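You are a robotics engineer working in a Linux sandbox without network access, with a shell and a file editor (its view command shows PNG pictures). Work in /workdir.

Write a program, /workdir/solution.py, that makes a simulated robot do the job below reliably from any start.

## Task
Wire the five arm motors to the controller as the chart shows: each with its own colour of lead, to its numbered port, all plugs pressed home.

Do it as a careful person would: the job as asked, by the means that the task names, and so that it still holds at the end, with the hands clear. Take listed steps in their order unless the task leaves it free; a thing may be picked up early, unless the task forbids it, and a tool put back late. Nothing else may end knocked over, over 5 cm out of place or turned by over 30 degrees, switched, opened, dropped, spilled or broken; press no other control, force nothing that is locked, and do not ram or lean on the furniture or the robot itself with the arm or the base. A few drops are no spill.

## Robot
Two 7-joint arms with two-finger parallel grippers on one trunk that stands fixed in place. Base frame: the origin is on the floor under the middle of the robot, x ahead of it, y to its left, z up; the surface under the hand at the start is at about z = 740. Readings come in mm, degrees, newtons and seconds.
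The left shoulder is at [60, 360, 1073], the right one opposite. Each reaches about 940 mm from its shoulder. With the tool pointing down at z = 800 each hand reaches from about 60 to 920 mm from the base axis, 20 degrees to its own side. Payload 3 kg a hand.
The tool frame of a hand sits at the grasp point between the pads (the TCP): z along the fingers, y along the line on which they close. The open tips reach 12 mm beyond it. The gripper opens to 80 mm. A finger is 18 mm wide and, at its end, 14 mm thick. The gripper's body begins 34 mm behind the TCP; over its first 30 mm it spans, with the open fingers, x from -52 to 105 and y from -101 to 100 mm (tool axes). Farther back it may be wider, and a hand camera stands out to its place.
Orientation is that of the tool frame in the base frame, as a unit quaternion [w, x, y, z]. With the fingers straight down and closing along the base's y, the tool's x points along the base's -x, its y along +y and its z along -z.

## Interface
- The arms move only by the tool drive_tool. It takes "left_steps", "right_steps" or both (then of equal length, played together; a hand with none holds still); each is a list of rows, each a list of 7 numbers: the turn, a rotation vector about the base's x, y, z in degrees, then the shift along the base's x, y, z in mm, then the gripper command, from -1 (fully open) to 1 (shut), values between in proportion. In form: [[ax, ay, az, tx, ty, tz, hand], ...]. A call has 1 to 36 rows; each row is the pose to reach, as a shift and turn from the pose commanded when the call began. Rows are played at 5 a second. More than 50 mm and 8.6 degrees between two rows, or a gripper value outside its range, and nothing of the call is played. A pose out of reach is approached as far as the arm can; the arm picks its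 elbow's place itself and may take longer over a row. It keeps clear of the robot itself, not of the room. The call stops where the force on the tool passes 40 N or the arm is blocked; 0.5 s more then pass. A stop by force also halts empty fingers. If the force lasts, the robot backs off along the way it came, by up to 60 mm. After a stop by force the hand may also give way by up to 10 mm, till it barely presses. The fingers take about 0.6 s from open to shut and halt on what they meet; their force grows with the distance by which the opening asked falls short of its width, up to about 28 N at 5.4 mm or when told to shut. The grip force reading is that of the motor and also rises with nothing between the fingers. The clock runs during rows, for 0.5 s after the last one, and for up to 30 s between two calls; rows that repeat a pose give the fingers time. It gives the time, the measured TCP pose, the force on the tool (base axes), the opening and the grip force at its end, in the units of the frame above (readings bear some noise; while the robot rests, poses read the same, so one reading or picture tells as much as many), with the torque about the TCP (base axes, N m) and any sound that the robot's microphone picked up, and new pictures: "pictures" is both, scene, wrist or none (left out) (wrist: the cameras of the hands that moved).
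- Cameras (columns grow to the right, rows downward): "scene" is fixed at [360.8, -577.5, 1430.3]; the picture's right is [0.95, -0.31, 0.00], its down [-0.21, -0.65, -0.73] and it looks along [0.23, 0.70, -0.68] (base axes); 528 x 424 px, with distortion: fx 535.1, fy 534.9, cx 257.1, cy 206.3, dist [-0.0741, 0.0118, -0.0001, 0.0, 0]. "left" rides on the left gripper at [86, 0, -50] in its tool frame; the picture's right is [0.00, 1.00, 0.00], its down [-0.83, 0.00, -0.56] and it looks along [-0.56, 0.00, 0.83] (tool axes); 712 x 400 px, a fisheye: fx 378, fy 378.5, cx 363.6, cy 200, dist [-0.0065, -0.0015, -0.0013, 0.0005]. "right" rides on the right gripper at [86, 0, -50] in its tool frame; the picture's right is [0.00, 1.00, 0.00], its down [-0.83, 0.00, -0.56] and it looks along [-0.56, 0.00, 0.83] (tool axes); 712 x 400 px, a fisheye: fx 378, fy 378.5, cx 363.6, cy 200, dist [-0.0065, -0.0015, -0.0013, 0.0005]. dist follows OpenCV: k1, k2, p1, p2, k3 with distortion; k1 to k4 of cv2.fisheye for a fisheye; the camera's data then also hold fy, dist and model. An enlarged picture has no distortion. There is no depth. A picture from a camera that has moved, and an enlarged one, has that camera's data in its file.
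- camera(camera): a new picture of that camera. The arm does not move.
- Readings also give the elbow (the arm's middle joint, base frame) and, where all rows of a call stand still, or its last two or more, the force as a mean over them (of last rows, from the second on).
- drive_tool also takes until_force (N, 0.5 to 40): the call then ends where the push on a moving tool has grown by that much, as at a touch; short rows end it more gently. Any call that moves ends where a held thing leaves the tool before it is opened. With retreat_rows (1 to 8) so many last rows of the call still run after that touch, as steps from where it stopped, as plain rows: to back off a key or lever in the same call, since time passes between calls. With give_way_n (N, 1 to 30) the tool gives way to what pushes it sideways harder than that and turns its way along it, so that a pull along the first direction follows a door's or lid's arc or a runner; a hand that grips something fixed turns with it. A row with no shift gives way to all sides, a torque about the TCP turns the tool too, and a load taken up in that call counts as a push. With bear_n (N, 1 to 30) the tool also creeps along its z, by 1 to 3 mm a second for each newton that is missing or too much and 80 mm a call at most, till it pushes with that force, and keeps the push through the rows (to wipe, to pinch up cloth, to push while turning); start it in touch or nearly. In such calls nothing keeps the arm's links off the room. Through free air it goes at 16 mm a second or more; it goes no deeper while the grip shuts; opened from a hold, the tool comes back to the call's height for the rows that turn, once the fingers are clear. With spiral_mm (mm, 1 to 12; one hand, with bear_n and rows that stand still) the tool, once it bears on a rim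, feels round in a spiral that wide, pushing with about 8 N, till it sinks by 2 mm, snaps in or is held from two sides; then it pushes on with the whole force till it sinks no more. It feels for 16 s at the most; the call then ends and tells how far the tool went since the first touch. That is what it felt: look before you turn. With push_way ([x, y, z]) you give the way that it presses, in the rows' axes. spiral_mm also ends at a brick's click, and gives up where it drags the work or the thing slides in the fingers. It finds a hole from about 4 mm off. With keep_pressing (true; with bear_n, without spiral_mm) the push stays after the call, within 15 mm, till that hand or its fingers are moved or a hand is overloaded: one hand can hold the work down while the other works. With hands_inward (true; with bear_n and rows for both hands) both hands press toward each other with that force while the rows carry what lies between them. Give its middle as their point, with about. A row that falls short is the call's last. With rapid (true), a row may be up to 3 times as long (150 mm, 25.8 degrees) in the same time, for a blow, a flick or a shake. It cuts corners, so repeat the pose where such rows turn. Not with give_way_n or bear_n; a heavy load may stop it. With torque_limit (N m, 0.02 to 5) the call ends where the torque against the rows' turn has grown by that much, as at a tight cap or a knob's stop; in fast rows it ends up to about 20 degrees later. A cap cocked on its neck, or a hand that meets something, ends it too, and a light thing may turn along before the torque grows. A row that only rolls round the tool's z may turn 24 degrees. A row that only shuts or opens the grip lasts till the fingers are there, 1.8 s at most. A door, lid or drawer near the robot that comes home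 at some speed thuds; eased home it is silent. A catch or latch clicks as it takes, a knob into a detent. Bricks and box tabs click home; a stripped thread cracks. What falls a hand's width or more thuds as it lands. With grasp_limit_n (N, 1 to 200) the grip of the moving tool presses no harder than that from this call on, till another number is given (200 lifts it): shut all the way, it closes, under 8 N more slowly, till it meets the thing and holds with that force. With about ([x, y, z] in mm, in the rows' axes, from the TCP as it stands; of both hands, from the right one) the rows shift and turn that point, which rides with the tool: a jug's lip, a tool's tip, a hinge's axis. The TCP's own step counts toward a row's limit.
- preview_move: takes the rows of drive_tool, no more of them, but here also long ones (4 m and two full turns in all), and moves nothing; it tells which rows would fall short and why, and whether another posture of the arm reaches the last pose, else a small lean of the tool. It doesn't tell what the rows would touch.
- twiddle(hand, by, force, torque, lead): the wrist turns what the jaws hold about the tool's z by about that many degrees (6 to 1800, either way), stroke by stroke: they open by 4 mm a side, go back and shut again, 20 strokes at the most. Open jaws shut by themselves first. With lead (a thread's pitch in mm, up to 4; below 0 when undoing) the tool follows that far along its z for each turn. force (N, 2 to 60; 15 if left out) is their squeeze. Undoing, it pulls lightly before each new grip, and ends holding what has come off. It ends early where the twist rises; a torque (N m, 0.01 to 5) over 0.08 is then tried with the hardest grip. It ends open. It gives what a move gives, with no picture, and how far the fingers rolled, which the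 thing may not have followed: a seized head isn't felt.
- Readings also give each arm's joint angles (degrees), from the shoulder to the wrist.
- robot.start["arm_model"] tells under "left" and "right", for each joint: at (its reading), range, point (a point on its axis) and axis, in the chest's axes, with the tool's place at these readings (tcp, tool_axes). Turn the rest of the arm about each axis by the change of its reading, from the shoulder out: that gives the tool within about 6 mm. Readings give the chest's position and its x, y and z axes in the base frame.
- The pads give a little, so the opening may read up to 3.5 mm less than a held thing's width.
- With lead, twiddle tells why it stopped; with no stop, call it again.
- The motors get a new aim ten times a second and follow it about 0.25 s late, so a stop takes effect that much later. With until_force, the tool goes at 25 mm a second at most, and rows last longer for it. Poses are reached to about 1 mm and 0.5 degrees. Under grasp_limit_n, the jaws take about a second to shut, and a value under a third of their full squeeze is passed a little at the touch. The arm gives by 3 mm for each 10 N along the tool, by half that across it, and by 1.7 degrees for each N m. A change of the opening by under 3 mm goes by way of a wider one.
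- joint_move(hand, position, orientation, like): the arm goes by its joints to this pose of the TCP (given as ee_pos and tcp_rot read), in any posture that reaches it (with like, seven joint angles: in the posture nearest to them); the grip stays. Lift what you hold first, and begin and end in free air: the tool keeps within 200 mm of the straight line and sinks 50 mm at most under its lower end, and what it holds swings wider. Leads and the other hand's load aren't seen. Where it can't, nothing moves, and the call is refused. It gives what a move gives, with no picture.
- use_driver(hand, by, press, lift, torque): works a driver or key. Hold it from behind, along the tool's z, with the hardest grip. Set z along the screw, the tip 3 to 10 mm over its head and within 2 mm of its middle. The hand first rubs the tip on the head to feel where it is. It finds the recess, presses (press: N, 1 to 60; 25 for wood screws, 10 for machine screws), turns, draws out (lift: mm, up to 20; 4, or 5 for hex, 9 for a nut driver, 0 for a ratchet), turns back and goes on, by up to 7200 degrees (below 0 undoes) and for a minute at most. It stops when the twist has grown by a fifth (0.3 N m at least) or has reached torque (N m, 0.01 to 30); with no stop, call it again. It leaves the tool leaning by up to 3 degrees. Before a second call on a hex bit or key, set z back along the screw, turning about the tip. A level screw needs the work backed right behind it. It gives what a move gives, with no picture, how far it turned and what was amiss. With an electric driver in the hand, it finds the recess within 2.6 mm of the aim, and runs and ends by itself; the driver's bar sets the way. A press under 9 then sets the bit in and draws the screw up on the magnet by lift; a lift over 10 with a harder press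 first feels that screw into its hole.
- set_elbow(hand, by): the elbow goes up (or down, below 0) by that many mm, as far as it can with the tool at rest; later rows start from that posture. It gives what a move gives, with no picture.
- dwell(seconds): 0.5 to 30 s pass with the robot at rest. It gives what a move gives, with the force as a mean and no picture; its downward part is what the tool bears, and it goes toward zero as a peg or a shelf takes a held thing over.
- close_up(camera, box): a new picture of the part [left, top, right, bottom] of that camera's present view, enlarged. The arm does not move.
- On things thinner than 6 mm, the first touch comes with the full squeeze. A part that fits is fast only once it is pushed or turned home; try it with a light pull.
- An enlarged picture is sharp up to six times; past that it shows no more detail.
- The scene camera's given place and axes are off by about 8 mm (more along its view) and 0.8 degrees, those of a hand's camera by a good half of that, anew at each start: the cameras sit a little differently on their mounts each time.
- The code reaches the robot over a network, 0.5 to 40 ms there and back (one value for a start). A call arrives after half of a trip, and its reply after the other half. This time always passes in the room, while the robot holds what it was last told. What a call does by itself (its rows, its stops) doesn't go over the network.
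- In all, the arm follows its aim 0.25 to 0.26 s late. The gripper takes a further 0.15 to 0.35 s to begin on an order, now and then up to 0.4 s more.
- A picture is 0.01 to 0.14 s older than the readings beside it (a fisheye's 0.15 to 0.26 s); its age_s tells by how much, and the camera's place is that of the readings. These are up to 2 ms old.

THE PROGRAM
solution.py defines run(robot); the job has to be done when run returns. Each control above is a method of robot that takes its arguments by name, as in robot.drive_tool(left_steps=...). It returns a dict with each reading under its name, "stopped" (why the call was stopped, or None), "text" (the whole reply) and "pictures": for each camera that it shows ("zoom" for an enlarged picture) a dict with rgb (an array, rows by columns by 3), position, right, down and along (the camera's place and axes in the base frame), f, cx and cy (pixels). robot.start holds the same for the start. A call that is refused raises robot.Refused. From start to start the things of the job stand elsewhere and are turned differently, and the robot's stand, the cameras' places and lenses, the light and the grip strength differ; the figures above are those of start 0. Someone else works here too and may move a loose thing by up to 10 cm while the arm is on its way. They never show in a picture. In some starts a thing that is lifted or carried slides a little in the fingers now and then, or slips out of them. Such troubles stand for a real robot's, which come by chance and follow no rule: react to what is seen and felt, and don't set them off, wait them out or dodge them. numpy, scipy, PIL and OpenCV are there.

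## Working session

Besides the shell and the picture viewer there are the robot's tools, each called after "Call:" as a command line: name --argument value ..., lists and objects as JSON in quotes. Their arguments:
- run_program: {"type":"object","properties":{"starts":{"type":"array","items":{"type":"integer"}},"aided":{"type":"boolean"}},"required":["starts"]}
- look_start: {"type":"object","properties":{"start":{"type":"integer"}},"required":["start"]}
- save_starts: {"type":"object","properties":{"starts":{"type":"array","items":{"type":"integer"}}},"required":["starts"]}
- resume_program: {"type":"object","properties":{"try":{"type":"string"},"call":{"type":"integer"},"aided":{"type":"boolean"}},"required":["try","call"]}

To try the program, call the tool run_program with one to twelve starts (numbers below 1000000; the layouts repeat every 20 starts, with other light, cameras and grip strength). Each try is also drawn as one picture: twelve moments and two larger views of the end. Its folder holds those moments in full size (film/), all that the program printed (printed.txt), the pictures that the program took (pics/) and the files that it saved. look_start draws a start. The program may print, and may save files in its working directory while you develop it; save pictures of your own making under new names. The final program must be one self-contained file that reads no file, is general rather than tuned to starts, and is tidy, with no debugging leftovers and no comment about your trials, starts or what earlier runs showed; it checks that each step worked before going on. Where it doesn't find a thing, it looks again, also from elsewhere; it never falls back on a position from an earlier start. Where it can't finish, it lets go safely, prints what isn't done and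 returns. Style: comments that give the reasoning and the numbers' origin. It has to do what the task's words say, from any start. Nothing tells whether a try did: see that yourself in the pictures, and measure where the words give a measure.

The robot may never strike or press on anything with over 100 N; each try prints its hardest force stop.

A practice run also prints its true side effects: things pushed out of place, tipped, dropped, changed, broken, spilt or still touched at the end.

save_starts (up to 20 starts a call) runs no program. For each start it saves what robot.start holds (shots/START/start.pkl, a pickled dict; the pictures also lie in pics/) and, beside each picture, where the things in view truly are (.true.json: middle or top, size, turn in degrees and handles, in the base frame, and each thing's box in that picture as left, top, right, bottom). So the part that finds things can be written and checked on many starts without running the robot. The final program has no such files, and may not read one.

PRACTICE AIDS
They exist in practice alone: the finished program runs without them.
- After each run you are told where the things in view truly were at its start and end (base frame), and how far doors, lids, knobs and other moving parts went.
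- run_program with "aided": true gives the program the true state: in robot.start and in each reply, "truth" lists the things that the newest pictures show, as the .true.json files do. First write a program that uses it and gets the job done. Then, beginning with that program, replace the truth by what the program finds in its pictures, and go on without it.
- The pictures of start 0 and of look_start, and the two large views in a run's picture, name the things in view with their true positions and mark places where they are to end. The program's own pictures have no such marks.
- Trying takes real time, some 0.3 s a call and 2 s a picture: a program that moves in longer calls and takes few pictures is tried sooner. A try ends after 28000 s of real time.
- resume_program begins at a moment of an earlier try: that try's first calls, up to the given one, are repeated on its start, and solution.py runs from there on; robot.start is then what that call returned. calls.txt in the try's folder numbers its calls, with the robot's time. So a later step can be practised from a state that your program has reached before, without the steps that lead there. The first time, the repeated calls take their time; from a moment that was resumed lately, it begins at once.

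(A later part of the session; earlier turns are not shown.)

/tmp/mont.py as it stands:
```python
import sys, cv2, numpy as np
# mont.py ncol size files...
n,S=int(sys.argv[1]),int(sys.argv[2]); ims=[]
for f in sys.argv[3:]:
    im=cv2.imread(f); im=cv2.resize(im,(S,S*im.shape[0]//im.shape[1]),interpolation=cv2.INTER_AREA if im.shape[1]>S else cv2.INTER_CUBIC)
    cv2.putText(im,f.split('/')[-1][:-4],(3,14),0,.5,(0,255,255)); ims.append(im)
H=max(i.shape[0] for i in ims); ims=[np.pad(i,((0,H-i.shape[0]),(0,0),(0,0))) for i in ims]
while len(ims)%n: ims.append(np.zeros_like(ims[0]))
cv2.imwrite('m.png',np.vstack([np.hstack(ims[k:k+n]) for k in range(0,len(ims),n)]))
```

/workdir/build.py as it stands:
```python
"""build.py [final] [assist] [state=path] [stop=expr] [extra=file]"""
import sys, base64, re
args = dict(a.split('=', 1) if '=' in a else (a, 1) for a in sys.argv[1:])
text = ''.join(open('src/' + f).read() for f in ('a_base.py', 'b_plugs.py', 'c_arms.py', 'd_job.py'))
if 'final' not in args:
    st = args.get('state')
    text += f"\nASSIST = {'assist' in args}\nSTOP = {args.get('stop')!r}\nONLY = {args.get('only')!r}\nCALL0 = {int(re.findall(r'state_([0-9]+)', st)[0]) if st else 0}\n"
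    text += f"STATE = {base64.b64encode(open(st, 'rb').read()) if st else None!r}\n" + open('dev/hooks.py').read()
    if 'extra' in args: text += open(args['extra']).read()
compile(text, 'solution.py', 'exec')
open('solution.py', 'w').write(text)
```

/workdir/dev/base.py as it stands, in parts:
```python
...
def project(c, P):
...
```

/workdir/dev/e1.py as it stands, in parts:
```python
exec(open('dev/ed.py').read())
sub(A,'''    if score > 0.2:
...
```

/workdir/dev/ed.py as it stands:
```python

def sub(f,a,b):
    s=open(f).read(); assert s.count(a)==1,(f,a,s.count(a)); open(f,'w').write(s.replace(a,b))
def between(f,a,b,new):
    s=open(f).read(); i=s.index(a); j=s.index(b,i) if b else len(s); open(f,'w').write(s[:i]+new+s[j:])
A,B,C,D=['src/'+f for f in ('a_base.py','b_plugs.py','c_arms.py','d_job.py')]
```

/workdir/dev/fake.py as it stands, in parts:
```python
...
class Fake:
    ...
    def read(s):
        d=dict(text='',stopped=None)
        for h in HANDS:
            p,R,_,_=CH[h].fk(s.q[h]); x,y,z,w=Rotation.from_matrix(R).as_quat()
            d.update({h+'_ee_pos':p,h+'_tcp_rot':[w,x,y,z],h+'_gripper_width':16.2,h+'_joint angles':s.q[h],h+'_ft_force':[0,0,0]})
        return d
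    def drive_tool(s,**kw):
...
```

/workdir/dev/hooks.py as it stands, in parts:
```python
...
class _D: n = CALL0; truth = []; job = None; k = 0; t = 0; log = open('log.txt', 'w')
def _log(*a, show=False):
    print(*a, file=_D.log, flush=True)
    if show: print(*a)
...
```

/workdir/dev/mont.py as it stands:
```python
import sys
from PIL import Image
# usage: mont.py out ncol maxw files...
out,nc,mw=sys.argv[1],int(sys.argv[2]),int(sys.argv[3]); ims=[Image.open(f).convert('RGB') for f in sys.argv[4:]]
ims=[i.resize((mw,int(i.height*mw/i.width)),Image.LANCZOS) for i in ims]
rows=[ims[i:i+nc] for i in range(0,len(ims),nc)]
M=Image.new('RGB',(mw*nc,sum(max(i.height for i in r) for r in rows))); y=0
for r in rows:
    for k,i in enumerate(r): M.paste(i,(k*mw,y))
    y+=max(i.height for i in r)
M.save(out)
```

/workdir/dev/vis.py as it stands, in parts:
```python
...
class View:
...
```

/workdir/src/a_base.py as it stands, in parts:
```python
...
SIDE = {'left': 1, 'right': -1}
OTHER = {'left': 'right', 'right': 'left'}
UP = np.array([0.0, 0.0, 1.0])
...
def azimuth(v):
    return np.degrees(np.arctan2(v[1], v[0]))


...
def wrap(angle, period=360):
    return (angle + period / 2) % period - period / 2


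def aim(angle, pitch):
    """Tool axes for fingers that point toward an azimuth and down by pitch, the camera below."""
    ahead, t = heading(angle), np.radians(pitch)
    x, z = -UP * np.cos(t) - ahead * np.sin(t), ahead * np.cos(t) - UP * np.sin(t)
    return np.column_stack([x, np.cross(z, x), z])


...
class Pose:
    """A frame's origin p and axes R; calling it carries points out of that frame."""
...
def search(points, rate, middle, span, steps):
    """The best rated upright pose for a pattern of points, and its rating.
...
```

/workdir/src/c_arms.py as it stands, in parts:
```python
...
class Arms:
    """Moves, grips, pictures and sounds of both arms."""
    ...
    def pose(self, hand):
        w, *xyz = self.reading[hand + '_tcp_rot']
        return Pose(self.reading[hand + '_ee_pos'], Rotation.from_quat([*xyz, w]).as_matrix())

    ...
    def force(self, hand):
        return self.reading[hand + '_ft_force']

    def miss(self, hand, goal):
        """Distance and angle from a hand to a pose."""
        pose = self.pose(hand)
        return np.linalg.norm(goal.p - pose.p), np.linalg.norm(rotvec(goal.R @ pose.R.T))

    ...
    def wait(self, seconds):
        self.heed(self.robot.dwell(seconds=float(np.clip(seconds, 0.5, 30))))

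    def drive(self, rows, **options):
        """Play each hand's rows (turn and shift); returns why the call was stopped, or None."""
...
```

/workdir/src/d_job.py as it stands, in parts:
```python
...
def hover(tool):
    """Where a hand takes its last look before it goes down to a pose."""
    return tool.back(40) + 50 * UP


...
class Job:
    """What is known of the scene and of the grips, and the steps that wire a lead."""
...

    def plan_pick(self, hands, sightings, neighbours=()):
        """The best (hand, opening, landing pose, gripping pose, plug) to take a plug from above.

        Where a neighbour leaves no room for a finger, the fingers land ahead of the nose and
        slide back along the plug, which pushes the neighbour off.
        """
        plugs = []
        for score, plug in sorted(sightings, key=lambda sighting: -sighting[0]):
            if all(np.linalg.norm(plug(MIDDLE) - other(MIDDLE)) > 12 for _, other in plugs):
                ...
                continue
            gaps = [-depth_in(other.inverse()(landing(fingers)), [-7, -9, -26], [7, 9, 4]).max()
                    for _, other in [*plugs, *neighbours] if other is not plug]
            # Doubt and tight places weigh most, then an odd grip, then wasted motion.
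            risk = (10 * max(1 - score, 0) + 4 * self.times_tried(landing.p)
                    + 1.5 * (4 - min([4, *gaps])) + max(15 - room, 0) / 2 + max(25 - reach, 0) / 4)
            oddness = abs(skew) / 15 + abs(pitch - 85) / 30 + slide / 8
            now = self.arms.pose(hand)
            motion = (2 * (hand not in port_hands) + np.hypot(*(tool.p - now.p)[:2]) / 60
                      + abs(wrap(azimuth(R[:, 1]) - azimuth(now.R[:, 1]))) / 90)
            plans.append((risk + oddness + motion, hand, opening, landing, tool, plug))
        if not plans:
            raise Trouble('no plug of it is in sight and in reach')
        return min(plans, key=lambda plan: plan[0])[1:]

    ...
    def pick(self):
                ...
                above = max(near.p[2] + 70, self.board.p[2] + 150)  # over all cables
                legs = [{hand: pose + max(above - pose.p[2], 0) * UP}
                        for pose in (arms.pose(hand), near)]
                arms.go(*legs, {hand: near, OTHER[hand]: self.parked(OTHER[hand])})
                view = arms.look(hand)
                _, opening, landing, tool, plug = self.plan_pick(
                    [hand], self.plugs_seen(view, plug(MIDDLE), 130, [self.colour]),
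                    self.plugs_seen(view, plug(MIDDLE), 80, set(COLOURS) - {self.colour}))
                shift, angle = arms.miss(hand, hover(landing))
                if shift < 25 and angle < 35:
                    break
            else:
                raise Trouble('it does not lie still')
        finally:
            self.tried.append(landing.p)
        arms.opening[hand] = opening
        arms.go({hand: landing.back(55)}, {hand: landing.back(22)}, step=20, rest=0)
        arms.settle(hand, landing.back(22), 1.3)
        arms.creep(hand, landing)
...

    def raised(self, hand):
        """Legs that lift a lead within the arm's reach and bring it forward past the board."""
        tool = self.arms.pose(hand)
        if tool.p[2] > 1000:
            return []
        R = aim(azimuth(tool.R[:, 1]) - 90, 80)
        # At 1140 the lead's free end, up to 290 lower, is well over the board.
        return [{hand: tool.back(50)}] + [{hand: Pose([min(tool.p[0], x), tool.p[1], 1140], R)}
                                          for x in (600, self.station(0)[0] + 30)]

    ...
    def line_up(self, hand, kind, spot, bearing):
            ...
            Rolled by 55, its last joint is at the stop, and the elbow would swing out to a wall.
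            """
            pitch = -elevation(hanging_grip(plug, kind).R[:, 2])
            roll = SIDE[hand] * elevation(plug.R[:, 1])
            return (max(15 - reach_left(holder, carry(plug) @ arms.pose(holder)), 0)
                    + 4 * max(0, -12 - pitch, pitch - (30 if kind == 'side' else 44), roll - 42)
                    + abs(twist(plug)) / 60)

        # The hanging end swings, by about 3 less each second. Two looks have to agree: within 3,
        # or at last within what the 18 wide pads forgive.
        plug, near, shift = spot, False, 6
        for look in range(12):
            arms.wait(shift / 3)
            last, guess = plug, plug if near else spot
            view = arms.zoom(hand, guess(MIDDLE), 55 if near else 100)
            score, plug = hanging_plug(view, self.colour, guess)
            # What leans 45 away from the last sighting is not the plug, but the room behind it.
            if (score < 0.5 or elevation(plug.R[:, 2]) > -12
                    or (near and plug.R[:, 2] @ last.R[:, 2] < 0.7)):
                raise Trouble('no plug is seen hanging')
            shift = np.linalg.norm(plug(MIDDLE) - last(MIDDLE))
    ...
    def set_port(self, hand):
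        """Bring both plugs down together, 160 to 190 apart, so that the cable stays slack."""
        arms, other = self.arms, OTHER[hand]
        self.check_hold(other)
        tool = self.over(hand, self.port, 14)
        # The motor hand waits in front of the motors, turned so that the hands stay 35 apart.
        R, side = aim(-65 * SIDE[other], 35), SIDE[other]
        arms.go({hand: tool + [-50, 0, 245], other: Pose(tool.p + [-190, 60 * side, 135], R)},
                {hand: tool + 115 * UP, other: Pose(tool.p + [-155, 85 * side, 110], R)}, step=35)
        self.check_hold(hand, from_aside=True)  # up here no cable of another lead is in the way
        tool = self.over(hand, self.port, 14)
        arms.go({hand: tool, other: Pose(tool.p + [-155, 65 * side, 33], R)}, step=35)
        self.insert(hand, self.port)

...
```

View /workdir/m.png

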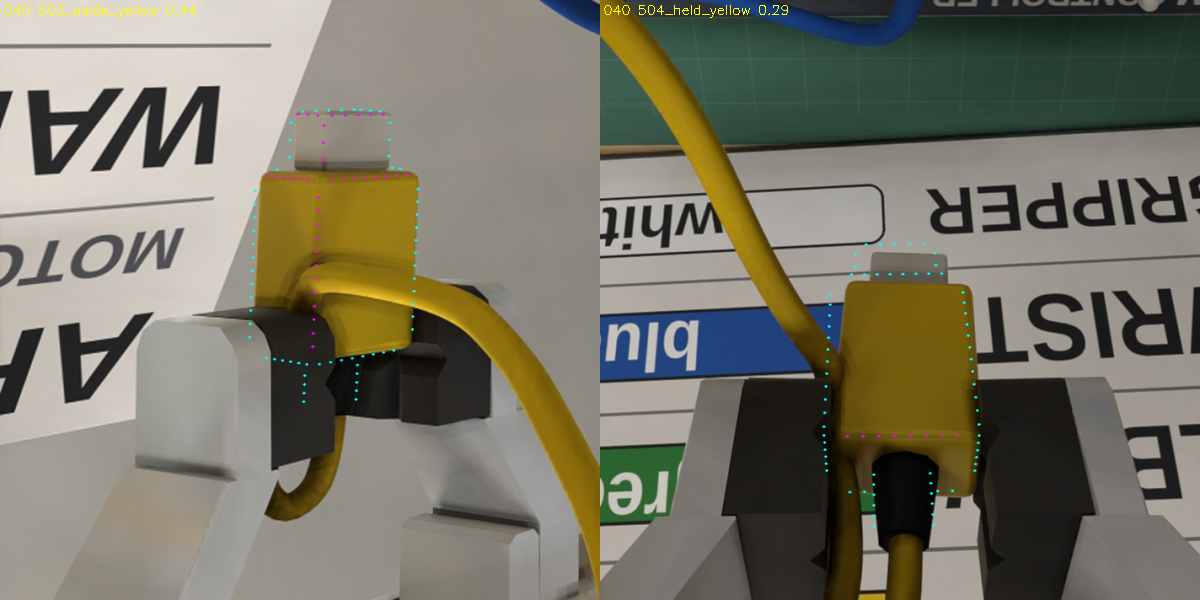

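```bash
cd /workdir && cat > /tmp/h5.py <<'E'
import glob,re,numpy as np,sys
for d in sorted(glob.glob(sys.argv[1])):
    out='';last=None;t0=0
    for l in open(d+'/log.txt'):
        m=re.match(r' #\d+ t([\d.]+)',l)
        if m:
            t=float(m[1])
            if 'dwell' in l: out+=f' w{t-t0:.0f}'
            elif last is not None: out+=' C' if ' l [' in l and ' r [' in l else ' m'
            t0=t
        if l.startswith(('STEP','REGROUP')):
            if 'w' in out[12:]: print(d[-3:],out.rstrip(' m'))
            out=l.split()[3][:3]+' '+('slant' if 'rear' in l else 'side ')+'   '; last=None
        m=re.search(r'hang #\d+ \S+ guess \[(.*?)\] c \[(.*?)\]',l)
        if m:
            g,c=(np.array(x.split(),float) for x in m.groups()); far=abs(g[2]-998)<.01 or abs(g[2]-1198)<.01
            out+=f' {"F" if far else "N"}{np.linalg.norm(c-(last if far and last is not None else g)):.0f}'; last=c
E
python3 /tmp/h5.py 'runs/040_start3*' | head -75
```

```text
304 yel side     w2 F22 w9 F0 m w1 N7 C w3 F11 m w3 N3
304 yel slant    w2 F15 w6 F0 C w1 N5 m w2 N3
304 yel slant    w2 F14 w7 F0 C w1 N7 m w3 N0
304 gre side     w2 F26 w11 F33 w13 F0 m w1 N2 C w1 F6 m w3 N1
304 gre slant    w2 F16 w7 F2 C w1 N8 m w3 N1
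304 whi side     w2 F8 C w3 F7 C w4 N2
304 whi side     w3 F60 w21 F61 w22 F3 m w1 N2
304 whi slant    w2 F28 w12 F0 C w1 N4 m w2 N2
304 red side     w2 F29 w12 F0 m w1 N5 m w2 N1
304 red slant    w2 F17 w7 F0 C w1 N6 m w2 N0
304 blu side     w2 F12 C w4 F8 m w3 N1
304 blu slant    w2 F22 w9 F0 C w1 N6 m w2 N2
311 yel side     w2 F16 w7 F1 C w1 N5 m w2 N1
311 yel slant    w3 F23 w9 F0 C w1 N6 m w2 N0
311 gre side     w2 F13 w6 F1 C w1 F11 m w4 N0
311 gre slant    w2 F19 w8 F1 C w1 N10 m w4 N2
311 whi side     w2 F13 w6 F0 C w1 N6 m w2 N2
311 whi side     w2 F33 w13 F45 w21 F6 m w2 N8 m w3 N0
311 whi slant    w2 F28 w12 F4 C w2 N4 m w2 N0
311 red side     w2 F10 C w4 F7 m w3 N1
311 red slant    w2 F21 w9 F0 C w1 N11 m w4 N1
311 blu side     w2 F15 w7 F0 C w1 N6 m w2 N3
311 blu slant    w3 F22 w9 F0 C w1 N6 m w3 N3 m w2 N4 m w2 N3 m w2 N0
313 yel side     w2 F15 w7 F0 C w1 F19 m w4 N2
313 yel side     w2 F56 w20 F45 w16 F0 m w1 N2
313 yel slant    w2 F31 w12 F1 C w1 N6 m w2 N4 m w2 N2
313 gre side     w2 F15 w7 F1 C w1 N3 m w2 N0
313 gre slant    w2 F17 w7 F0 C w1 N6 m w3 N1
313 whi side     w2 F32 w13 F0 C w1 F23 m w4 N0
313 whi slant    w2 F11 C w4 N6 m w2 N1
313 red side     w2 F16 w7 F0 C w1 N6 m w2 N2
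313 red slant    w2 F25 w10 F1 C w1 N3 m w2 N1
313 blu side     w2 F10 C w4 F5 m w3 N2
313 blu slant    w2 F20 w8 F1 C w1 N10 m w4 N1
317 yel side     w2 F23 w10 F29 w11 F4 C w2 F10 m w4 N2
317 yel side     w3 F38 w14 F52 w19 F0 m w1 N9 m w4 N1
317 yel slant    w2 F25 w11 F4 C w2 N7 m w3 N0
317 gre side     w2 F26 w10 F32 w12 F1 C w1 N3
317 gre slant    w2 F23 w9 F0 C w1 N4 m w2 N1
317 whi side     w2 F8 C w3 F4 m w3 N1
317 whi slant    w2 F21 w8 F0 C w1 N8 m w3 N0
317 red side     w3 F7 C w3 F3 m w3 N1
317 red slant    w2 F20 w8 F3 C w1 N6 m w2 N2
317 red slant    w3 F52 w20 F48 w18 F1 C w1 N2
317 blu side     w2 F16 w7 F0 C w1 N4 m w2 N1
317 blu slant    w3 F23 w9 F0 C w1 N6 m w2 N8 m w3 N6 m w3 N1
317 yel slant    w2 F45 w21 F33 w17 F32 w17 F0 C w1 N36
317 yel slant    w3 F75 w26 F0 C
317 yel side     w2 F53 w23 F1 C w1 N88
317 yel side     w3 F97
317 yel side     w2 F57 w22 F0 C w1 N4 m w2 N1
317 yel side     w3 F42 w16 F8 C w3 N12 m w4 N2
317 yel slant    w3 F43 w16 F7 m w3 N1
317 yel side     w2 F19 w9 F1 m w1 N6
317 yel side     w2 F21 w10 F2
317 yel side     w3 F90 w34 F9
317 yel side     w2 F79 w31 F1
317 yel side     w2 F81 w31 F0
319 yel side     w2 F15 w7 F1 C w1 F12 m w3 N4
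319 yel side     w2 F23 w10 F5 m w2 N25 C w9 N6 m w2 N1
319 yel slant    w3 F31 w12 F0 C w1 N3 m w2 N3 m w2 N1
319 gre side     w2 F52 w19 F0 C w1 N10 m w4 N0
319 gre slant    w2 F24 w10 F1 C w1 N9 m w3 N4 m w2 N0
319 whi side     w2 F15 w7 F0 C w1 N5 m w2 N4 m w2 N4 m w2 N1
319 whi slant    w3 F19 w8 F0 C w1 N6 m w3 N2
319 red side     w2 F16 w7 F2 C w1 N4 m w2 N2
319 red slant    w3 F20 w8 F0 C w1 N6 m w3 N0
319 blu side     w2 F14 w6 F2 C w1 N10 m w4 N3 m w2 N3 m w2 N4 m w2 N2
319 blu slant    w2 F17 w8 F0 C w1 N6 m w2 N3 m w2 N3 m w2 N3 m w2 N3 m w2 N3
320 yel side     w2 F10 C w4 F11 m w3 N1
320 yel side     w3 F62 w25 F64 w23 F5 C w2 N5 m w2 N4 m w2 N2
320 yel slant    w2 F33 w13 F2 C w1 N5 m w2 N4 m w2 N1
320 gre side     w2 F15 w7 F0 C w1 N4 m w2 N2
320 gre slant    w2 F20 w8 F0 C w1 N10 m w4 N2
320 whi side     w2 F6 C w2 F9 m w4 N6 m w2 N3
```

```bash
cd /workdir && cat > /tmp/e.py <<'E'
exec(open('dev/ed.py').read())
sub(D, '''            motion = (2 * (hand not in port_hands) + np.hypot(*(tool.p - now.p)[:2]) / 60
                      + abs(wrap(azimuth(R[:, 1]) - azimuth(now.R[:, 1]))) / 90)
''', '''            motion = (2 * (hand not in port_hands) + np.hypot(*(tool.p - now.p)[:2]) / 60
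                      + abs(wrap(azimuth(R[:, 1]) - azimuth(now.R[:, 1]))) / 90
                      + 2 * (not self.hovers(hand, landing)))
''')
sub(D, '''    def plan_pick(self''', '''    def hovers(self, hand, landing):
        shift, angle = self.arms.miss(hand, hover(landing))
        return shift < 25 and angle < 35

    def plan_pick(self''')
sub(D, '''                shift, angle = arms.miss(hand, hover(landing))
                if shift < 25 and angle < 35:
''', '''                if self.hovers(hand, landing):
''')
sub(D, '''    def raised(self, hand):
        """Legs that lift a lead within the arm's reach and bring it forward past the board."""
        tool = self.arms.pose(hand)
''', '''    def draw_out(self, hand):
        """Lift a lead off the board. Its free plug may hook under a cable and tear that out.

        So it goes by feel: where it catches, it is slackened and drawn out another way.
        """
        arms, tool = self.arms, self.arms.pose(hand)
        top = Pose([min(tool.p[0], 640), tool.p[1], 1150], aim(azimuth(tool.R[:, 1]) - 90, 80))
        for ahead, out in ((0, 0), (0, 120), (-40, -120), (-150, 0), (-100, 120), (-100, -120)):
            goal = top + [ahead, out * SIDE[hand], 0]
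            if ahead or out:
                low = arms.pose(hand) + (980 - arms.pose(hand).p[2]) * UP
                arms.go({hand: low}, {hand: goal + -170 * UP}, step=20)
            if not arms.go({hand: goal}, step=6, rest=0, until_force=3):
                return

    def raised(self, hand):
        """Legs that lift a lead within the arm's reach and bring it forward past the board."""
        if self.setbacks and self.seated and self.arms.pose(hand).p[2] < 1000:
            self.draw_out(hand)
        tool = self.arms.pose(hand)
''')
sub(D, '''        arms.go({hand: tool + [-50, 0, 245], other: Pose(tool.p + [-190, 60 * side, 135], R)},
                {hand: tool + 115 * UP, other: Pose(tool.p + [-155, 85 * side, 110], R)}, step=35)
''', '''        # Both grips are checked once more where a lost end would still hang clear of the cables.
        arms.go({hand: tool + [-70, 0, 300], other: Pose(tool.p + [-210, 60 * side, 190], R)},
                step=35)
        arms.go({hand: tool + 115 * UP, other: Pose(tool.p + [-155, 85 * side, 110], R)}, step=35)
''')
sub(D, "by about 3 less each second", "by about 4 less each second")
sub(D, "arms.wait(shift / 3)", "arms.wait(shift / 4)")
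E
python3 /tmp/e.py; cat > /tmp/x.py <<'E'

# drop test: the slant grip lets go low over the port, several times for some leads
DROPS = {'white': 2, 'red': 6}
_check = Job.check_hold
def check_hold(self, hand, from_aside=False):
    if from_aside and self.kind[hand] == 'rear' and DROPS.get(self.colour, 0) > 0:
        DROPS[self.colour] -= 1; other = OTHER[hand]; self.setbacks = 0
        self.arms.robot.drive_tool(**{other + '_steps': [[0] * 6 + [0.3]] * 3})
        self.arms.robot.drive_tool(**{other + '_steps': [[0] * 6 + [1]] * 1})
        _log('SLIP', self.colour, show=True)
        self.arms.drive({other: np.zeros((1, 6))})
    return _check(self, hand, from_aside)
Job.check_hold = check_hold
def _shot(tag):
    j = _D.job; v = View(j.arms.robot.start['pictures']['scene']); c = v.project(j.board([55, 20, 60]))
    r = j.arms.robot.close_up(camera='scene', box=[int(x) for x in (*c - 75, *c + 75)])
    cv2.imwrite(f'shot_{_D.n:03d}_{tag}.png', r['pictures']['zoom']['rgb'][..., ::-1])
    _log('  SHOT', tag, _D.n, [(t['name'][:1], *map(int, t['centre'])) for t in _D.truth if t['name'].endswith('plug') and abs(t['centre'][2] - 798) > 1.5 and t['centre'][2] > 747], show=True)
_draw, _go = Job.draw_out, Arms.go
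def draw_out(self, hand):
    _shot('dropped'); _draw(self, hand)
def go(self, *legs, **kw):
    out = _go(self, *legs, **kw)
    if kw.get('until_force') == 3:
        h = list(legs[0])[0]; _log('  DRAW', 'caught' if out else 'free', self.pose(h).p, self.force(h), show=True)
        if out: _shot('caught')
    return out
Job.draw_out, Arms.go = draw_out, go
_wait = Arms.wait
Arms.wait = lambda self, s: _wait(self, s / 2) if s > 3 else None
E
python3 build.py extra=/tmp/x.py only=yellow,green,white,red stop='t>1050' && awk 'length>100' src/*.py
```

```text
(no output)
```

Call:
run_program --starts '[317,210]' --aided true

```text
start 317: the program ran to its end; ended at 1074 s after 474 calls; force stops 0; side effects: none; picture: runs/041_start317/film.png
truly, at the start (base frame, mm): red motor lead middle [676.0, 365.0, 743.0]; red plug middle [678.0, 280.0, 746.0], turned 17.0 degrees; red plug middle [720.0, 292.0, 746.0], turned 16.0 degrees; yellow motor lead middle [791.0, -263.0, 743.0]; yellow plug middle [767.0, -181.0, 746.0], turned 1.0 degrees; yellow plug middle [811.0, -181.0, 746.0], turned 1.0 degrees; green motor lead middle [509.0, 213.0, 743.0]; green plug middle [496.0, 129.0, 746.0], turned 6.0 degrees; green plug middle [539.0, 133.0, 746.0], turned 6.0 degrees; blue motor lead middle [490.0, -129.0, 743.0]; blue plug middle [484.0, -44.0, 746.0], turned -11.0 degrees; blue plug middle [527.0, -53.0, 746.0], turned -11.0 degrees; white motor lead middle [782.0, 290.0, 743.0]; white plug middle [792.0, 206.0, 746.0], turned 22.0 degrees; white plug middle [833.0, 222.0, 746.0], turned 22.0 degrees; rumpled club t-shirt middle [660.0, -471.0, 777.0]
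truly, at the end (base frame, mm): red motor lead middle [448.0, 4.0, 750.0]; red plug middle [447.0, 109.0, 750.0], turned -57.0 degrees; red plug middle [491.0, -72.0, 752.0], turned 40.0 degrees; yellow motor lead middle [695.0, 50.0, 820.0]; yellow plug middle [740.0, -22.0, 798.0], turned 90.0 degrees; yellow plug middle [631.0, 102.0, 798.0], turned -90.0 degrees; green motor lead middle [681.0, 102.0, 822.0]; green plug middle [740.0, 164.0, 798.0], turned -90.0 degrees; green plug middle [631.0, 40.0, 798.0], turned -90.0 degrees; blue motor lead middle [489.0, -126.0, 743.0]; blue plug middle [482.0, -40.0, 746.0], turned -11.0 degrees; blue plug middle [531.0, -51.0, 746.0], turned -12.0 degrees; white motor lead middle [683.0, -34.0, 810.0]; white plug middle [740.0, 40.0, 798.0], turned -90.0 degrees; white plug middle [631.0, -84.0, 798.0], turned -90.0 degrees; rumpled club t-shirt middle [660.0, -471.0, 777.0]
1 afresh False {'left': 'rear', 'right': 'slant'} ['SHOULDER', '1', 'ELBOW', '4']
   NOTE #204 ['heard: thud']
  SHOT dropped 205 [('w', 740, 40, 933), ('w', 684, 22, 761)]
  DRAW free [ 639.9   40.5 1151.3] [-0.3, -0.5, -0.4]
white lead: a plug slipped from the fingers
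REGROUP #219 t450.4 white setbacks 2 afresh False {'left': 'rear', 'right': 'slant'} ['SHOULDER', '1', 'ELBOW', '4']
SLIP white
white lead: a plug slipped from the fingers
white lead: the slant grip is not true
  SHOT dropped 239 [('w', 740, 39, 934), ('w', 575, -60, 926)]
  DRAW free [ 640.5   39.3 1149.7] [-0.3, -0.5, -3.1]
SLIP red
red lead: a plug slipped from the fingers
REGROUP #314 t649.5 red setbacks 1 afresh False {'left': 'rear', 'right': 'slant'} ['ELBOW', '3', 'SHOULDER', '4', '1', 'GRIPPER']
   NOTE #316 ['heard: thud']
  SHOT dropped 317 [('r', 741, 102, 933), ('r', 686, 60, 762)]
  DRAW free [ 639.9  101.7 1150. ] [-0.2, 0.2, -0.5]
SLIP red
red lead: a plug slipped from the fingers
SLIP red
red lead: the slant grip is not true
   NOTE #353 ['heard: pop']
red lead: the jaws came to 0.0 mm
REGROUP #358 t733.4 red setbacks 2 afresh False {'left': None, 'right': 'any'} ['ELBOW', '3', 'SHOULDER', '4', '1', 'GRIPPER']
   NOTE #408 ['heard: thud']
SLIP red
red lead: a plug slipped from the fingers
red lead: the slant grip is not true
  SHOT dropped 412 [('r', 596, 144, 793), ('r', 742, 103, 932)]
  DRAW free [ 639.5  102.6 1150.2] [-1.1, 0.0, 0.6]
SLIP red
red lead: a plug slipped from the fingers
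red lead: the slant grip is not true
  SHOT dropped 432 [('r', 571, 6, 927), ('r', 743, 103, 931)]
  DRAW free [ 639.4  103.2 1149.6] [0.3, -1.5, -1.8]
red lead: no plug is seen hanging
REGROUP #437 t923.1 red setbacks 3 afresh True {'left': 'rear', 'right': 'any'} ['ELBOW', '3', 'SHOULDER', '4', '1', 'GRIPPER']
  SHOT dropped 451 [('r', 494, -104, 750)]
  DRAW free [ 493.1  109.6 1150.3] [0.0, -0.4, -0.1]
red lead: the plug hangs too crooked
REGROUP #457 t996.7 red setbacks 4 afresh False {'left': 'any', 'right': None} ['ELBOW', '3', 'SHOULDER', '4', '1', 'GRIPPER']
red lead: the plug hangs too crooked
REGROUP #463 t1025.5 red setbacks 5 afresh False {'left': 'any', 'right': None} ['ELBOW', '3', 'SHOULDER', '4', '1', 'GRIPPER']
red lead: the plug hangs too crooked
REGROUP #469 t1052.4 red setbacks 6 afresh True {'left': 'any', 'right': None} ['ELBOW', '3', 'SHOULDER', '4', '1', 'GRIPPER']
stopped by hook
END #474 t1073.7 real 2163s cpu 178s ['1', '3', '4', 'ELBOW', 'GRIPPER', 'SHOULDER']

start 210: the program ran to its end; ended at 964 s after 478 calls; force stops 0; side effects: none; picture: runs/041_start210/film.png
truly, at the start (base frame, mm): red motor lead middle [653.0, 205.0, 743.0]; red plug middle [622.0, 126.0, 746.0], turned -6.0 degrees; red plug middle [666.0, 122.0, 746.0], turned -6.0 degrees; yellow motor lead middle [688.0, -367.0, 743.0]; yellow plug middle [689.0, -282.0, 746.0], turned -16.0 degrees; yellow plug middle [731.0, -294.0, 746.0], turned -16.0 degrees; green motor lead middle [403.0, 87.0, 743.0]; green plug middle [434.0, 8.0, 746.0], turned 37.0 degrees; green plug middle [469.0, 34.0, 746.0], turned 37.0 degrees; blue motor lead middle [563.0, -328.0, 743.0]; blue plug middle [521.0, -254.0, 746.0], turned 14.0 degrees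; blue plug middle [564.0, -243.0, 746.0], turned 14.0 degrees; white motor lead middle [756.0, 228.0, 743.0]; white plug middle [761.0, 143.0, 746.0], turned 19.0 degrees; white plug middle [803.0, 157.0, 746.0], turned 18.0 degrees; wiring chart middle [871.0, -111.0, 873.0], turned -89.0 degrees
truly, at the end (base frame, mm): red motor lead middle [639.0, 20.0, 823.0]; red plug middle [561.0, -17.0, 803.0], turned 44.0 degrees; red plug middle [639.0, 32.0, 756.0], turned -7.0 degrees; yellow motor lead middle [647.0, -46.0, 845.0]; yellow plug middle [581.0, 2.0, 798.0], turned 89.0 degrees; yellow plug middle [690.0, -122.0, 798.0], turned 90.0 degrees; green motor lead middle [645.0, -16.0, 862.0]; green plug middle [582.0, -60.0, 798.0], turned -89.0 degrees; green plug middle [690.0, 62.0, 800.0], turned -90.0 degrees; blue motor lead middle [563.0, -328.0, 743.0]; blue plug middle [521.0, -254.0, 746.0], turned 14.0 degrees; blue plug middle [564.0, -243.0, 746.0], turned 14.0 degrees; white motor lead middle [645.0, -130.0, 847.0]; white plug middle [581.0, -184.0, 798.0], turned 90.0 degrees; white plug middle [690.0, -59.0, 798.0], turned -90.0 degrees; wiring chart middle [871.0, -111.0, 873.0], turned -89.0 degrees
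2]
SLIP red
red lead: a plug slipped from the fingers
red lead: the slant grip is not true
  SHOT dropped 452 [('r', 648, 28, 761), ('r', 690, 4, 933), ('g', 690, 62, 800)]
  DRAW free [ 640.     3.5 1149.9] [0.2, -0.9, 0.5]
   NOTE #467 ['stopped in row 4 (right hand): the held thing left the tool; the commanded pose is now the measured one']
red lead: a plug slipped from the fingers
REGROUP #467 t962.5 red setbacks 3 afresh True {'left': 'rear', 'right': 'slant'} ['GRIPPER', '3', '4', '1', 'ELBOW', 'SHOULDER']
red lead: it found no way there; nothing moved
REGROUP #468 t962.5 red setbacks 4 afresh False {'left': 'rear', 'right': 'slant'} ['GRIPPER', '3', '4', '1', 'ELBOW', 'SHOULDER']
red lead: it found no way there; nothing moved
REGROUP #469 t962.5 red setbacks 5 afresh False {'left': 'rear', 'right': 'slant'} ['GRIPPER', '3', '4', '1', 'ELBOW', 'SHOULDER']
red lead: it found no way there; nothing moved
REGROUP #470 t962.5 red setbacks 6 afresh True {'left': 'rear', 'right': 'slant'} ['GRIPPER', '3', '4', '1', 'ELBOW', 'SHOULDER']
red lead: it found no way there; nothing moved
REGROUP #471 t962.5 red setbacks 7 afresh False {'left': 'rear', 'right': 'slant'} ['GRIPPER', '3', '4', '1', 'ELBOW', 'SHOULDER']
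red lead: it found no way there; nothing moved
REGROUP #472 t962.5 red setbacks 8 afresh False {'left': 'rear', 'right': 'slant'} ['GRIPPER', '3', '4', '1', 'ELBOW', 'SHOULDER']
red lead: it found no way there; nothing moved
REGROUP #473 t962.5 red setbacks 9 afresh True {'left': 'rear', 'right': 'slant'} ['GRIPPER', '3', '4', '1', 'ELBOW', 'SHOULDER']
red lead: it found no way there; nothing moved
REGROUP #474 t962.5 red setbacks 10 afresh True {'left': 'rear', 'right': 'slant'} ['GRIPPER', '3', '4', '1', 'ELBOW', 'SHOULDER']
red lead: it found no way there; nothing moved
REGROUP #475 t962.5 red setbacks 11 afresh True {'left': 'rear', 'right': 'slant'} ['GRIPPER', '3', '4', '1', 'ELBOW', 'SHOULDER']
red lead: it found no way there; nothing moved
REGROUP #476 t962.5 red setbacks 12 afresh True {'left': 'rear', 'right': 'slant'} ['GRIPPER', '3', '4', '1', 'ELBOW', 'SHOULDER']
red lead: it found no way there; nothing moved
Giving up: it found no way there; nothing moved
   NOTE #478 ['heard: thud, thud']
Done: SHOULDER by the yellow lead to port 4
Done: ELBOW by the green lead to port 1
Done: GRIPPER by the white lead to port 3
Not done: WAIST by the red lead to port 2
END #478 t963.9 real 1985s cpu 142s ['1', '3', '4', 'ELBOW', 'GRIPPER', 'SHOULDER']
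```

```bash
cd /workdir; for s in 317 210; do grep "SHOT\|DRAW\|SLIP\|REGROUP\|pop\|STEP" runs/041_start$s/log.txt | sed "s/\['.*'\]//" | cut -c1-150 | sed -n '13,$p'; echo; done
```

```text
STEP #134 t264.0 green {'left': 'rear', 'right': 'slant'}  14:42:57
STEP #144 t283.3 green {'left': None, 'right': 'slant'}  14:43:57
STEP #156 t306.9 white {'left': None, 'right': None}  14:44:51
STEP #165 t328.5 white {'left': 'any', 'right': None}  14:45:22
STEP #178 t358.6 white {'left': 'any', 'right': 'side'}  14:46:17
STEP #186 t370.9 white {'left': 'rear', 'right': None}  14:46:50
STEP #196 t393.1 white {'left': 'rear', 'right': 'slant'}  14:47:33
SLIP white
REGROUP #202 t405.6 white setbacks 1 afresh False {'left': 'rear', 'right': 'slant'} 
STEP #204 t410.3 white {'left': 'rear', 'right': None}  14:48:14
  SHOT dropped 205 [('w', 740, 40, 933), ('w', 684, 22, 761)]
  DRAW free [ 639.9   40.5 1151.3] [-0.3, -0.5, -0.4]
STEP #217 t444.7 white {'left': 'rear', 'right': 'slant'}  14:49:12
REGROUP #219 t450.4 white setbacks 2 afresh False {'left': 'rear', 'right': 'slant'} 
STEP #221 t455.1 white {'left': 'rear', 'right': None}  14:49:38
STEP #231 t477.2 white {'left': 'rear', 'right': 'slant'}  14:50:23
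SLIP white
STEP #237 t488.4 white {'left': 'rear', 'right': 'slant'}  14:50:47
STEP #238 t488.4 white {'left': 'rear', 'right': 'any'}  14:50:49
  SHOT dropped 239 [('w', 740, 39, 934), ('w', 575, -60, 926)]
  DRAW free [ 640.5   39.3 1149.7] [-0.3, -0.5, -3.1]
STEP #251 t526.4 white {'left': 'rear', 'right': 'slant'}  14:51:56
STEP #262 t544.2 white {'left': None, 'right': 'slant'}  14:52:35
STEP #272 t565.2 red {'left': None, 'right': None}  14:53:06
STEP #282 t583.7 red {'left': 'any', 'right': None}  14:53:24
STEP #290 t602.9 red {'left': 'any', 'right': 'side'}  14:53:58
STEP #298 t615.0 red {'left': 'rear', 'right': None}  14:54:19
STEP #308 t637.1 red {'left': 'rear', 'right': 'slant'}  14:55:03
SLIP red
REGROUP #314 t649.5 red setbacks 1 afresh False {'left': 'rear', 'right': 'slant'} 
STEP #316 t654.4 red {'left': 'rear', 'right': None}  14:55:37
  SHOT dropped 317 [('r', 741, 102, 933), ('r', 686, 60, 762)]
  DRAW free [ 639.9  101.7 1150. ] [-0.2, 0.2, -0.5]
STEP #329 t687.5 red {'left': 'rear', 'right': 'slant'}  14:56:33
SLIP red
STEP #335 t698.7 red {'left': 'rear', 'right': 'slant'}  14:56:56
SLIP red
STEP #349 t718.1 red {'left': None, 'right': 'slant'}  14:57:39
STEP #352 t722.6 red {'left': None, 'right': 'any'}  14:57:51
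   NOTE #353 
REGROUP #358 t733.4 red setbacks 2 afresh False {'left': None, 'right': 'any'} 
STEP #360 t739.4 red {'left': None, 'right': 'any'}  14:58:18
STEP #370 t766.8 red {'left': 'side', 'right': 'any'}  14:59:19
STEP #373 t774.0 red {'left': 'any', 'right': None}  14:59:34
STEP #386 t806.2 red {'left': 'any', 'right': 'side'}  15:00:34
STEP #394 t818.7 red {'left': 'rear', 'right': None}  15:00:57
STEP #404 t842.2 red {'left': 'rear', 'right': 'slant'}  15:01:35
SLIP red
STEP #410 t855.6 red {'left': 'rear', 'right': 'slant'}  15:02:04
STEP #411 t855.6 red {'left': 'rear', 'right': 'any'}  15:02:05
  SHOT dropped 412 [('r', 596, 144, 793), ('r', 742, 103, 932)]
  DRAW free [ 639.5  102.6 1150.2] [-1.1, 0.0, 0.6]
STEP #424 t891.7 red {'left': 'rear', 'right': 'slant'}  15:03:18
SLIP red
STEP #430 t904.8 red {'left': 'rear', 'right': 'slant'}  15:03:46
STEP #431 t904.8 red {'left': 'rear', 'right': 'any'}  15:03:48
  SHOT dropped 432 [('r', 571, 6, 927), ('r', 743, 103, 931)]
  DRAW free [ 639.4  103.2 1149.6] [0.3, -1.5, -1.8]
REGROUP #437 t923.1 red setbacks 3 afresh True {'left': 'rear', 'right': 'any'} 
STEP #442 t944.6 red {'left': None, 'right': None}  15:05:22
STEP #450 t961.9 red {'left': 'any', 'right': None}  15:05:51
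  SHOT dropped 451 [('r', 494, -104, 750)]
  DRAW free [ 493.1  109.6 1150.3] [0.0, -0.4, -0.1]
REGROUP #457 t996.7 red setbacks 4 afresh False {'left': 'any', 'right': None} 
STEP #459 t1007.8 red {'left': 'any', 'right': None}  15:07:26
REGROUP #463 t1025.5 red setbacks 5 afresh False {'left': 'any', 'right': None} 
STEP #465 t1036.5 red {'left': 'any', 'right': None}  15:08:11
REGROUP #469 t1052.4 red setbacks 6 afresh True {'left': 'any', 'right': None} 
STEP #474 t1073.7 red {'left': None, 'right': None}  15:09:15

REGROUP #113 t215.5 green setbacks 1 afresh False {'left': 'any', 'right': 'side'} 
STEP #115 t220.7 green {'left': 'any', 'right': None}  14:40:56
STEP #127 t244.7 green {'left': 'any', 'right': 'side'}  14:41:51
STEP #135 t256.8 green {'left': 'rear', 'right': None}  14:42:24
STEP #148 t280.0 green {'left': 'rear', 'right': 'slant'}  14:43:19
STEP #162 t299.2 green {'left': None, 'right': 'slant'}  14:44:15
STEP #174 t324.2 white {'left': None, 'right': None}  14:45:13
STEP #184 t347.0 white {'left': 'any', 'right': None}  14:45:42
STEP #205 t385.6 white {'left': 'any', 'right': 'side'}  14:47:09
STEP #207 t390.4 white {'left': None, 'right': 'any'}  14:47:23
STEP #223 t432.9 white {'left': 'side', 'right': 'any'}  14:48:47
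STEP #231 t444.6 white {'left': None, 'right': 'rear'}  14:49:12
STEP #243 t470.8 white {'left': 'slant', 'right': 'rear'}  14:50:09
SLIP white
REGROUP #249 t480.0 white setbacks 1 afresh False {'left': 'slant', 'right': 'rear'} 
STEP #251 t484.6 white {'left': None, 'right': 'rear'}  14:50:34
  SHOT dropped 252 [('w', 650, -36, 762), ('w', 693, -59, 931)]
  DRAW caught [ 645.   -59.3 1127.6] [-0.1, -0.2, -3.7]
  SHOT caught 254 [('w', 619, -28, 882), ('w', 651, -59, 1110)]
  DRAW free [ 640.  -177.9 1149.8] [0.1, -0.4, -0.3]
STEP #266 t533.7 white {'left': 'slant', 'right': 'rear'}  14:52:14
SLIP white
STEP #272 t542.9 white {'left': 'slant', 'right': 'rear'}  14:52:31
REGROUP #273 t542.9 white setbacks 2 afresh False {'left': 'any', 'right': 'rear'} 
STEP #276 t548.9 white {'left': None, 'right': 'rear'}  14:52:42
  SHOT dropped 277 [('w', 544, 28, 773), ('w', 691, -58, 932)]
  DRAW caught [ 642.7  -56.9 1130.3] [-0.6, 1.0, -2.7]
  SHOT caught 279 [('w', 634, -18, 883), ('w', 648, -57, 1113)]
  DRAW caught [ 640.8 -177.7 1095.3] [-0.3, 1.7, -2.2]
  SHOT caught 282 [('w', 624, -38, 885), ('w', 647, -178, 1078)]
  DRAW free [ 600.2   62.2 1142.7] [0.3, 0.3, -0.7]
STEP #294 t608.8 white {'left': 'slant', 'right': 'rear'}  14:54:50
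STEP #309 t628.5 white {'left': 'slant', 'right': None}  14:55:37
STEP #318 t649.1 red {'left': None, 'right': None}  14:56:10
STEP #329 t668.2 red {'left': 'any', 'right': None}  14:56:30
STEP #339 t692.4 red {'left': 'any', 'right': 'side'}  14:57:08
STEP #347 t704.4 red {'left': 'rear', 'right': None}  14:57:30
STEP #357 t726.6 red {'left': 'rear', 'right': 'slant'}  14:58:09
SLIP red
REGROUP #363 t735.9 red setbacks 1 afresh False {'left': 'rear', 'right': 'slant'} 
STEP #365 t741.0 red {'left': 'rear', 'right': None}  14:58:36
  SHOT dropped 366 [('r', 553, 33, 785), ('r', 689, 4, 932), ('g', 690, 62, 800)]
  DRAW free [ 641.     3.1 1150.8] [0.6, -0.3, 0.7]
STEP #378 t772.8 red {'left': 'rear', 'right': 'slant'}  14:59:41
SLIP red
STEP #384 t782.1 red {'left': 'rear', 'right': 'slant'}  15:00:00
REGROUP #385 t782.1 red setbacks 2 afresh False {'left': 'rear', 'right': 'any'} 
STEP #387 t787.1 red {'left': 'rear', 'right': None}  15:00:09
  SHOT dropped 388 [('r', 543, 25, 789), ('r', 688, 2, 932), ('g', 690, 62, 800)]
  DRAW free [ 640.8    2.9 1150.1] [0.2, -0.4, -0.7]
STEP #401 t822.8 red {'left': 'rear', 'right': 'slant'}  15:01:10
SLIP red
STEP #407 t832.5 red {'left': 'rear', 'right': 'slant'}  15:01:28
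STEP #408 t832.5 red {'left': 'rear', 'right': 'any'}  15:01:29
  SHOT dropped 409 [('r', 543, 28, 788), ('r', 688, 4, 933), ('g', 690, 62, 800)]
  DRAW free [ 640.     3.3 1150.3] [-0.1, 0.0, 0.1]
STEP #422 t868.5 red {'left': 'rear', 'right': 'slant'}  15:02:36
SLIP red
STEP #428 t877.8 red {'left': 'rear', 'right': 'slant'}  15:02:57
STEP #429 t877.8 red {'left': 'rear', 'right': 'any'}  15:02:58
  SHOT dropped 430 [('r', 641, -18, 763), ('r', 688, 2, 933), ('g', 690, 62, 800)]
  DRAW free [ 641.6    0.2 1151.3] [-0.2, -0.5, -0.2]
STEP #444 t914.4 red {'left': 'rear', 'right': 'slant'}  15:04:03
SLIP red
STEP #450 t923.6 red {'left': 'rear', 'right': 'slant'}  15:04:25
STEP #451 t923.6 red {'left': 'rear', 'right': 'any'}  15:04:27
  SHOT dropped 452 [('r', 648, 28, 761), ('r', 690, 4, 933), ('g', 690, 62, 800)]
  DRAW free [ 640.     3.5 1149.9] [0.2, -0.9, 0.5]
STEP #464 t957.9 red {'left': 'rear', 'right': 'slant'}  15:05:56
REGROUP #467 t962.5 red setbacks 3 afresh True {'left': 'rear', 'right': 'slant'} 
REGROUP #468 t962.5 red setbacks 4 afresh False {'left': 'rear', 'right': 'slant'} 
REGROUP #469 t962.5 red setbacks 5 afresh False {'left': 'rear', 'right': 'slant'} 
REGROUP #470 t962.5 red setbacks 6 afresh True {'left': 'rear', 'right': 'slant'} 
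REGROUP #471 t962.5 red setbacks 7 afresh False {'left': 'rear', 'right': 'slant'} 
REGROUP #472 t962.5 red setbacks 8 afresh False {'left': 'rear', 'right': 'slant'} 
REGROUP #473 t962.5 red setbacks 9 afresh True {'left': 'rear', 'right': 'slant'} 
REGROUP #474 t962.5 red setbacks 10 afresh True {'left': 'rear', 'right': 'slant'} 
REGROUP #475 t962.5 red setbacks 11 afresh True {'left': 'rear', 'right': 'slant'} 
REGROUP #476 t962.5 red setbacks 12 afresh True {'left': 'rear', 'right': 'slant'} 
```

```bash
cd /workdir && ls runs/041_*/shot*; python3 /tmp/mont.py 5 380 runs/041_*/shot*
```

```text
runs/041_start210/shot_252_dropped.png
runs/041_start210/shot_254_caught.png
runs/041_start210/shot_277_dropped.png
runs/041_start210/shot_279_caught.png
runs/041_start210/shot_282_caught.png
runs/041_start210/shot_366_dropped.png
runs/041_start210/shot_388_dropped.png
runs/041_start210/shot_409_dropped.png
runs/041_start210/shot_430_dropped.png
runs/041_start210/shot_452_dropped.png
runs/041_start317/shot_205_dropped.png
runs/041_start317/shot_239_dropped.png
runs/041_start317/shot_317_dropped.png
runs/041_start317/shot_412_dropped.png
runs/041_start317/shot_432_dropped.png
runs/041_start317/shot_451_dropped.png
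```

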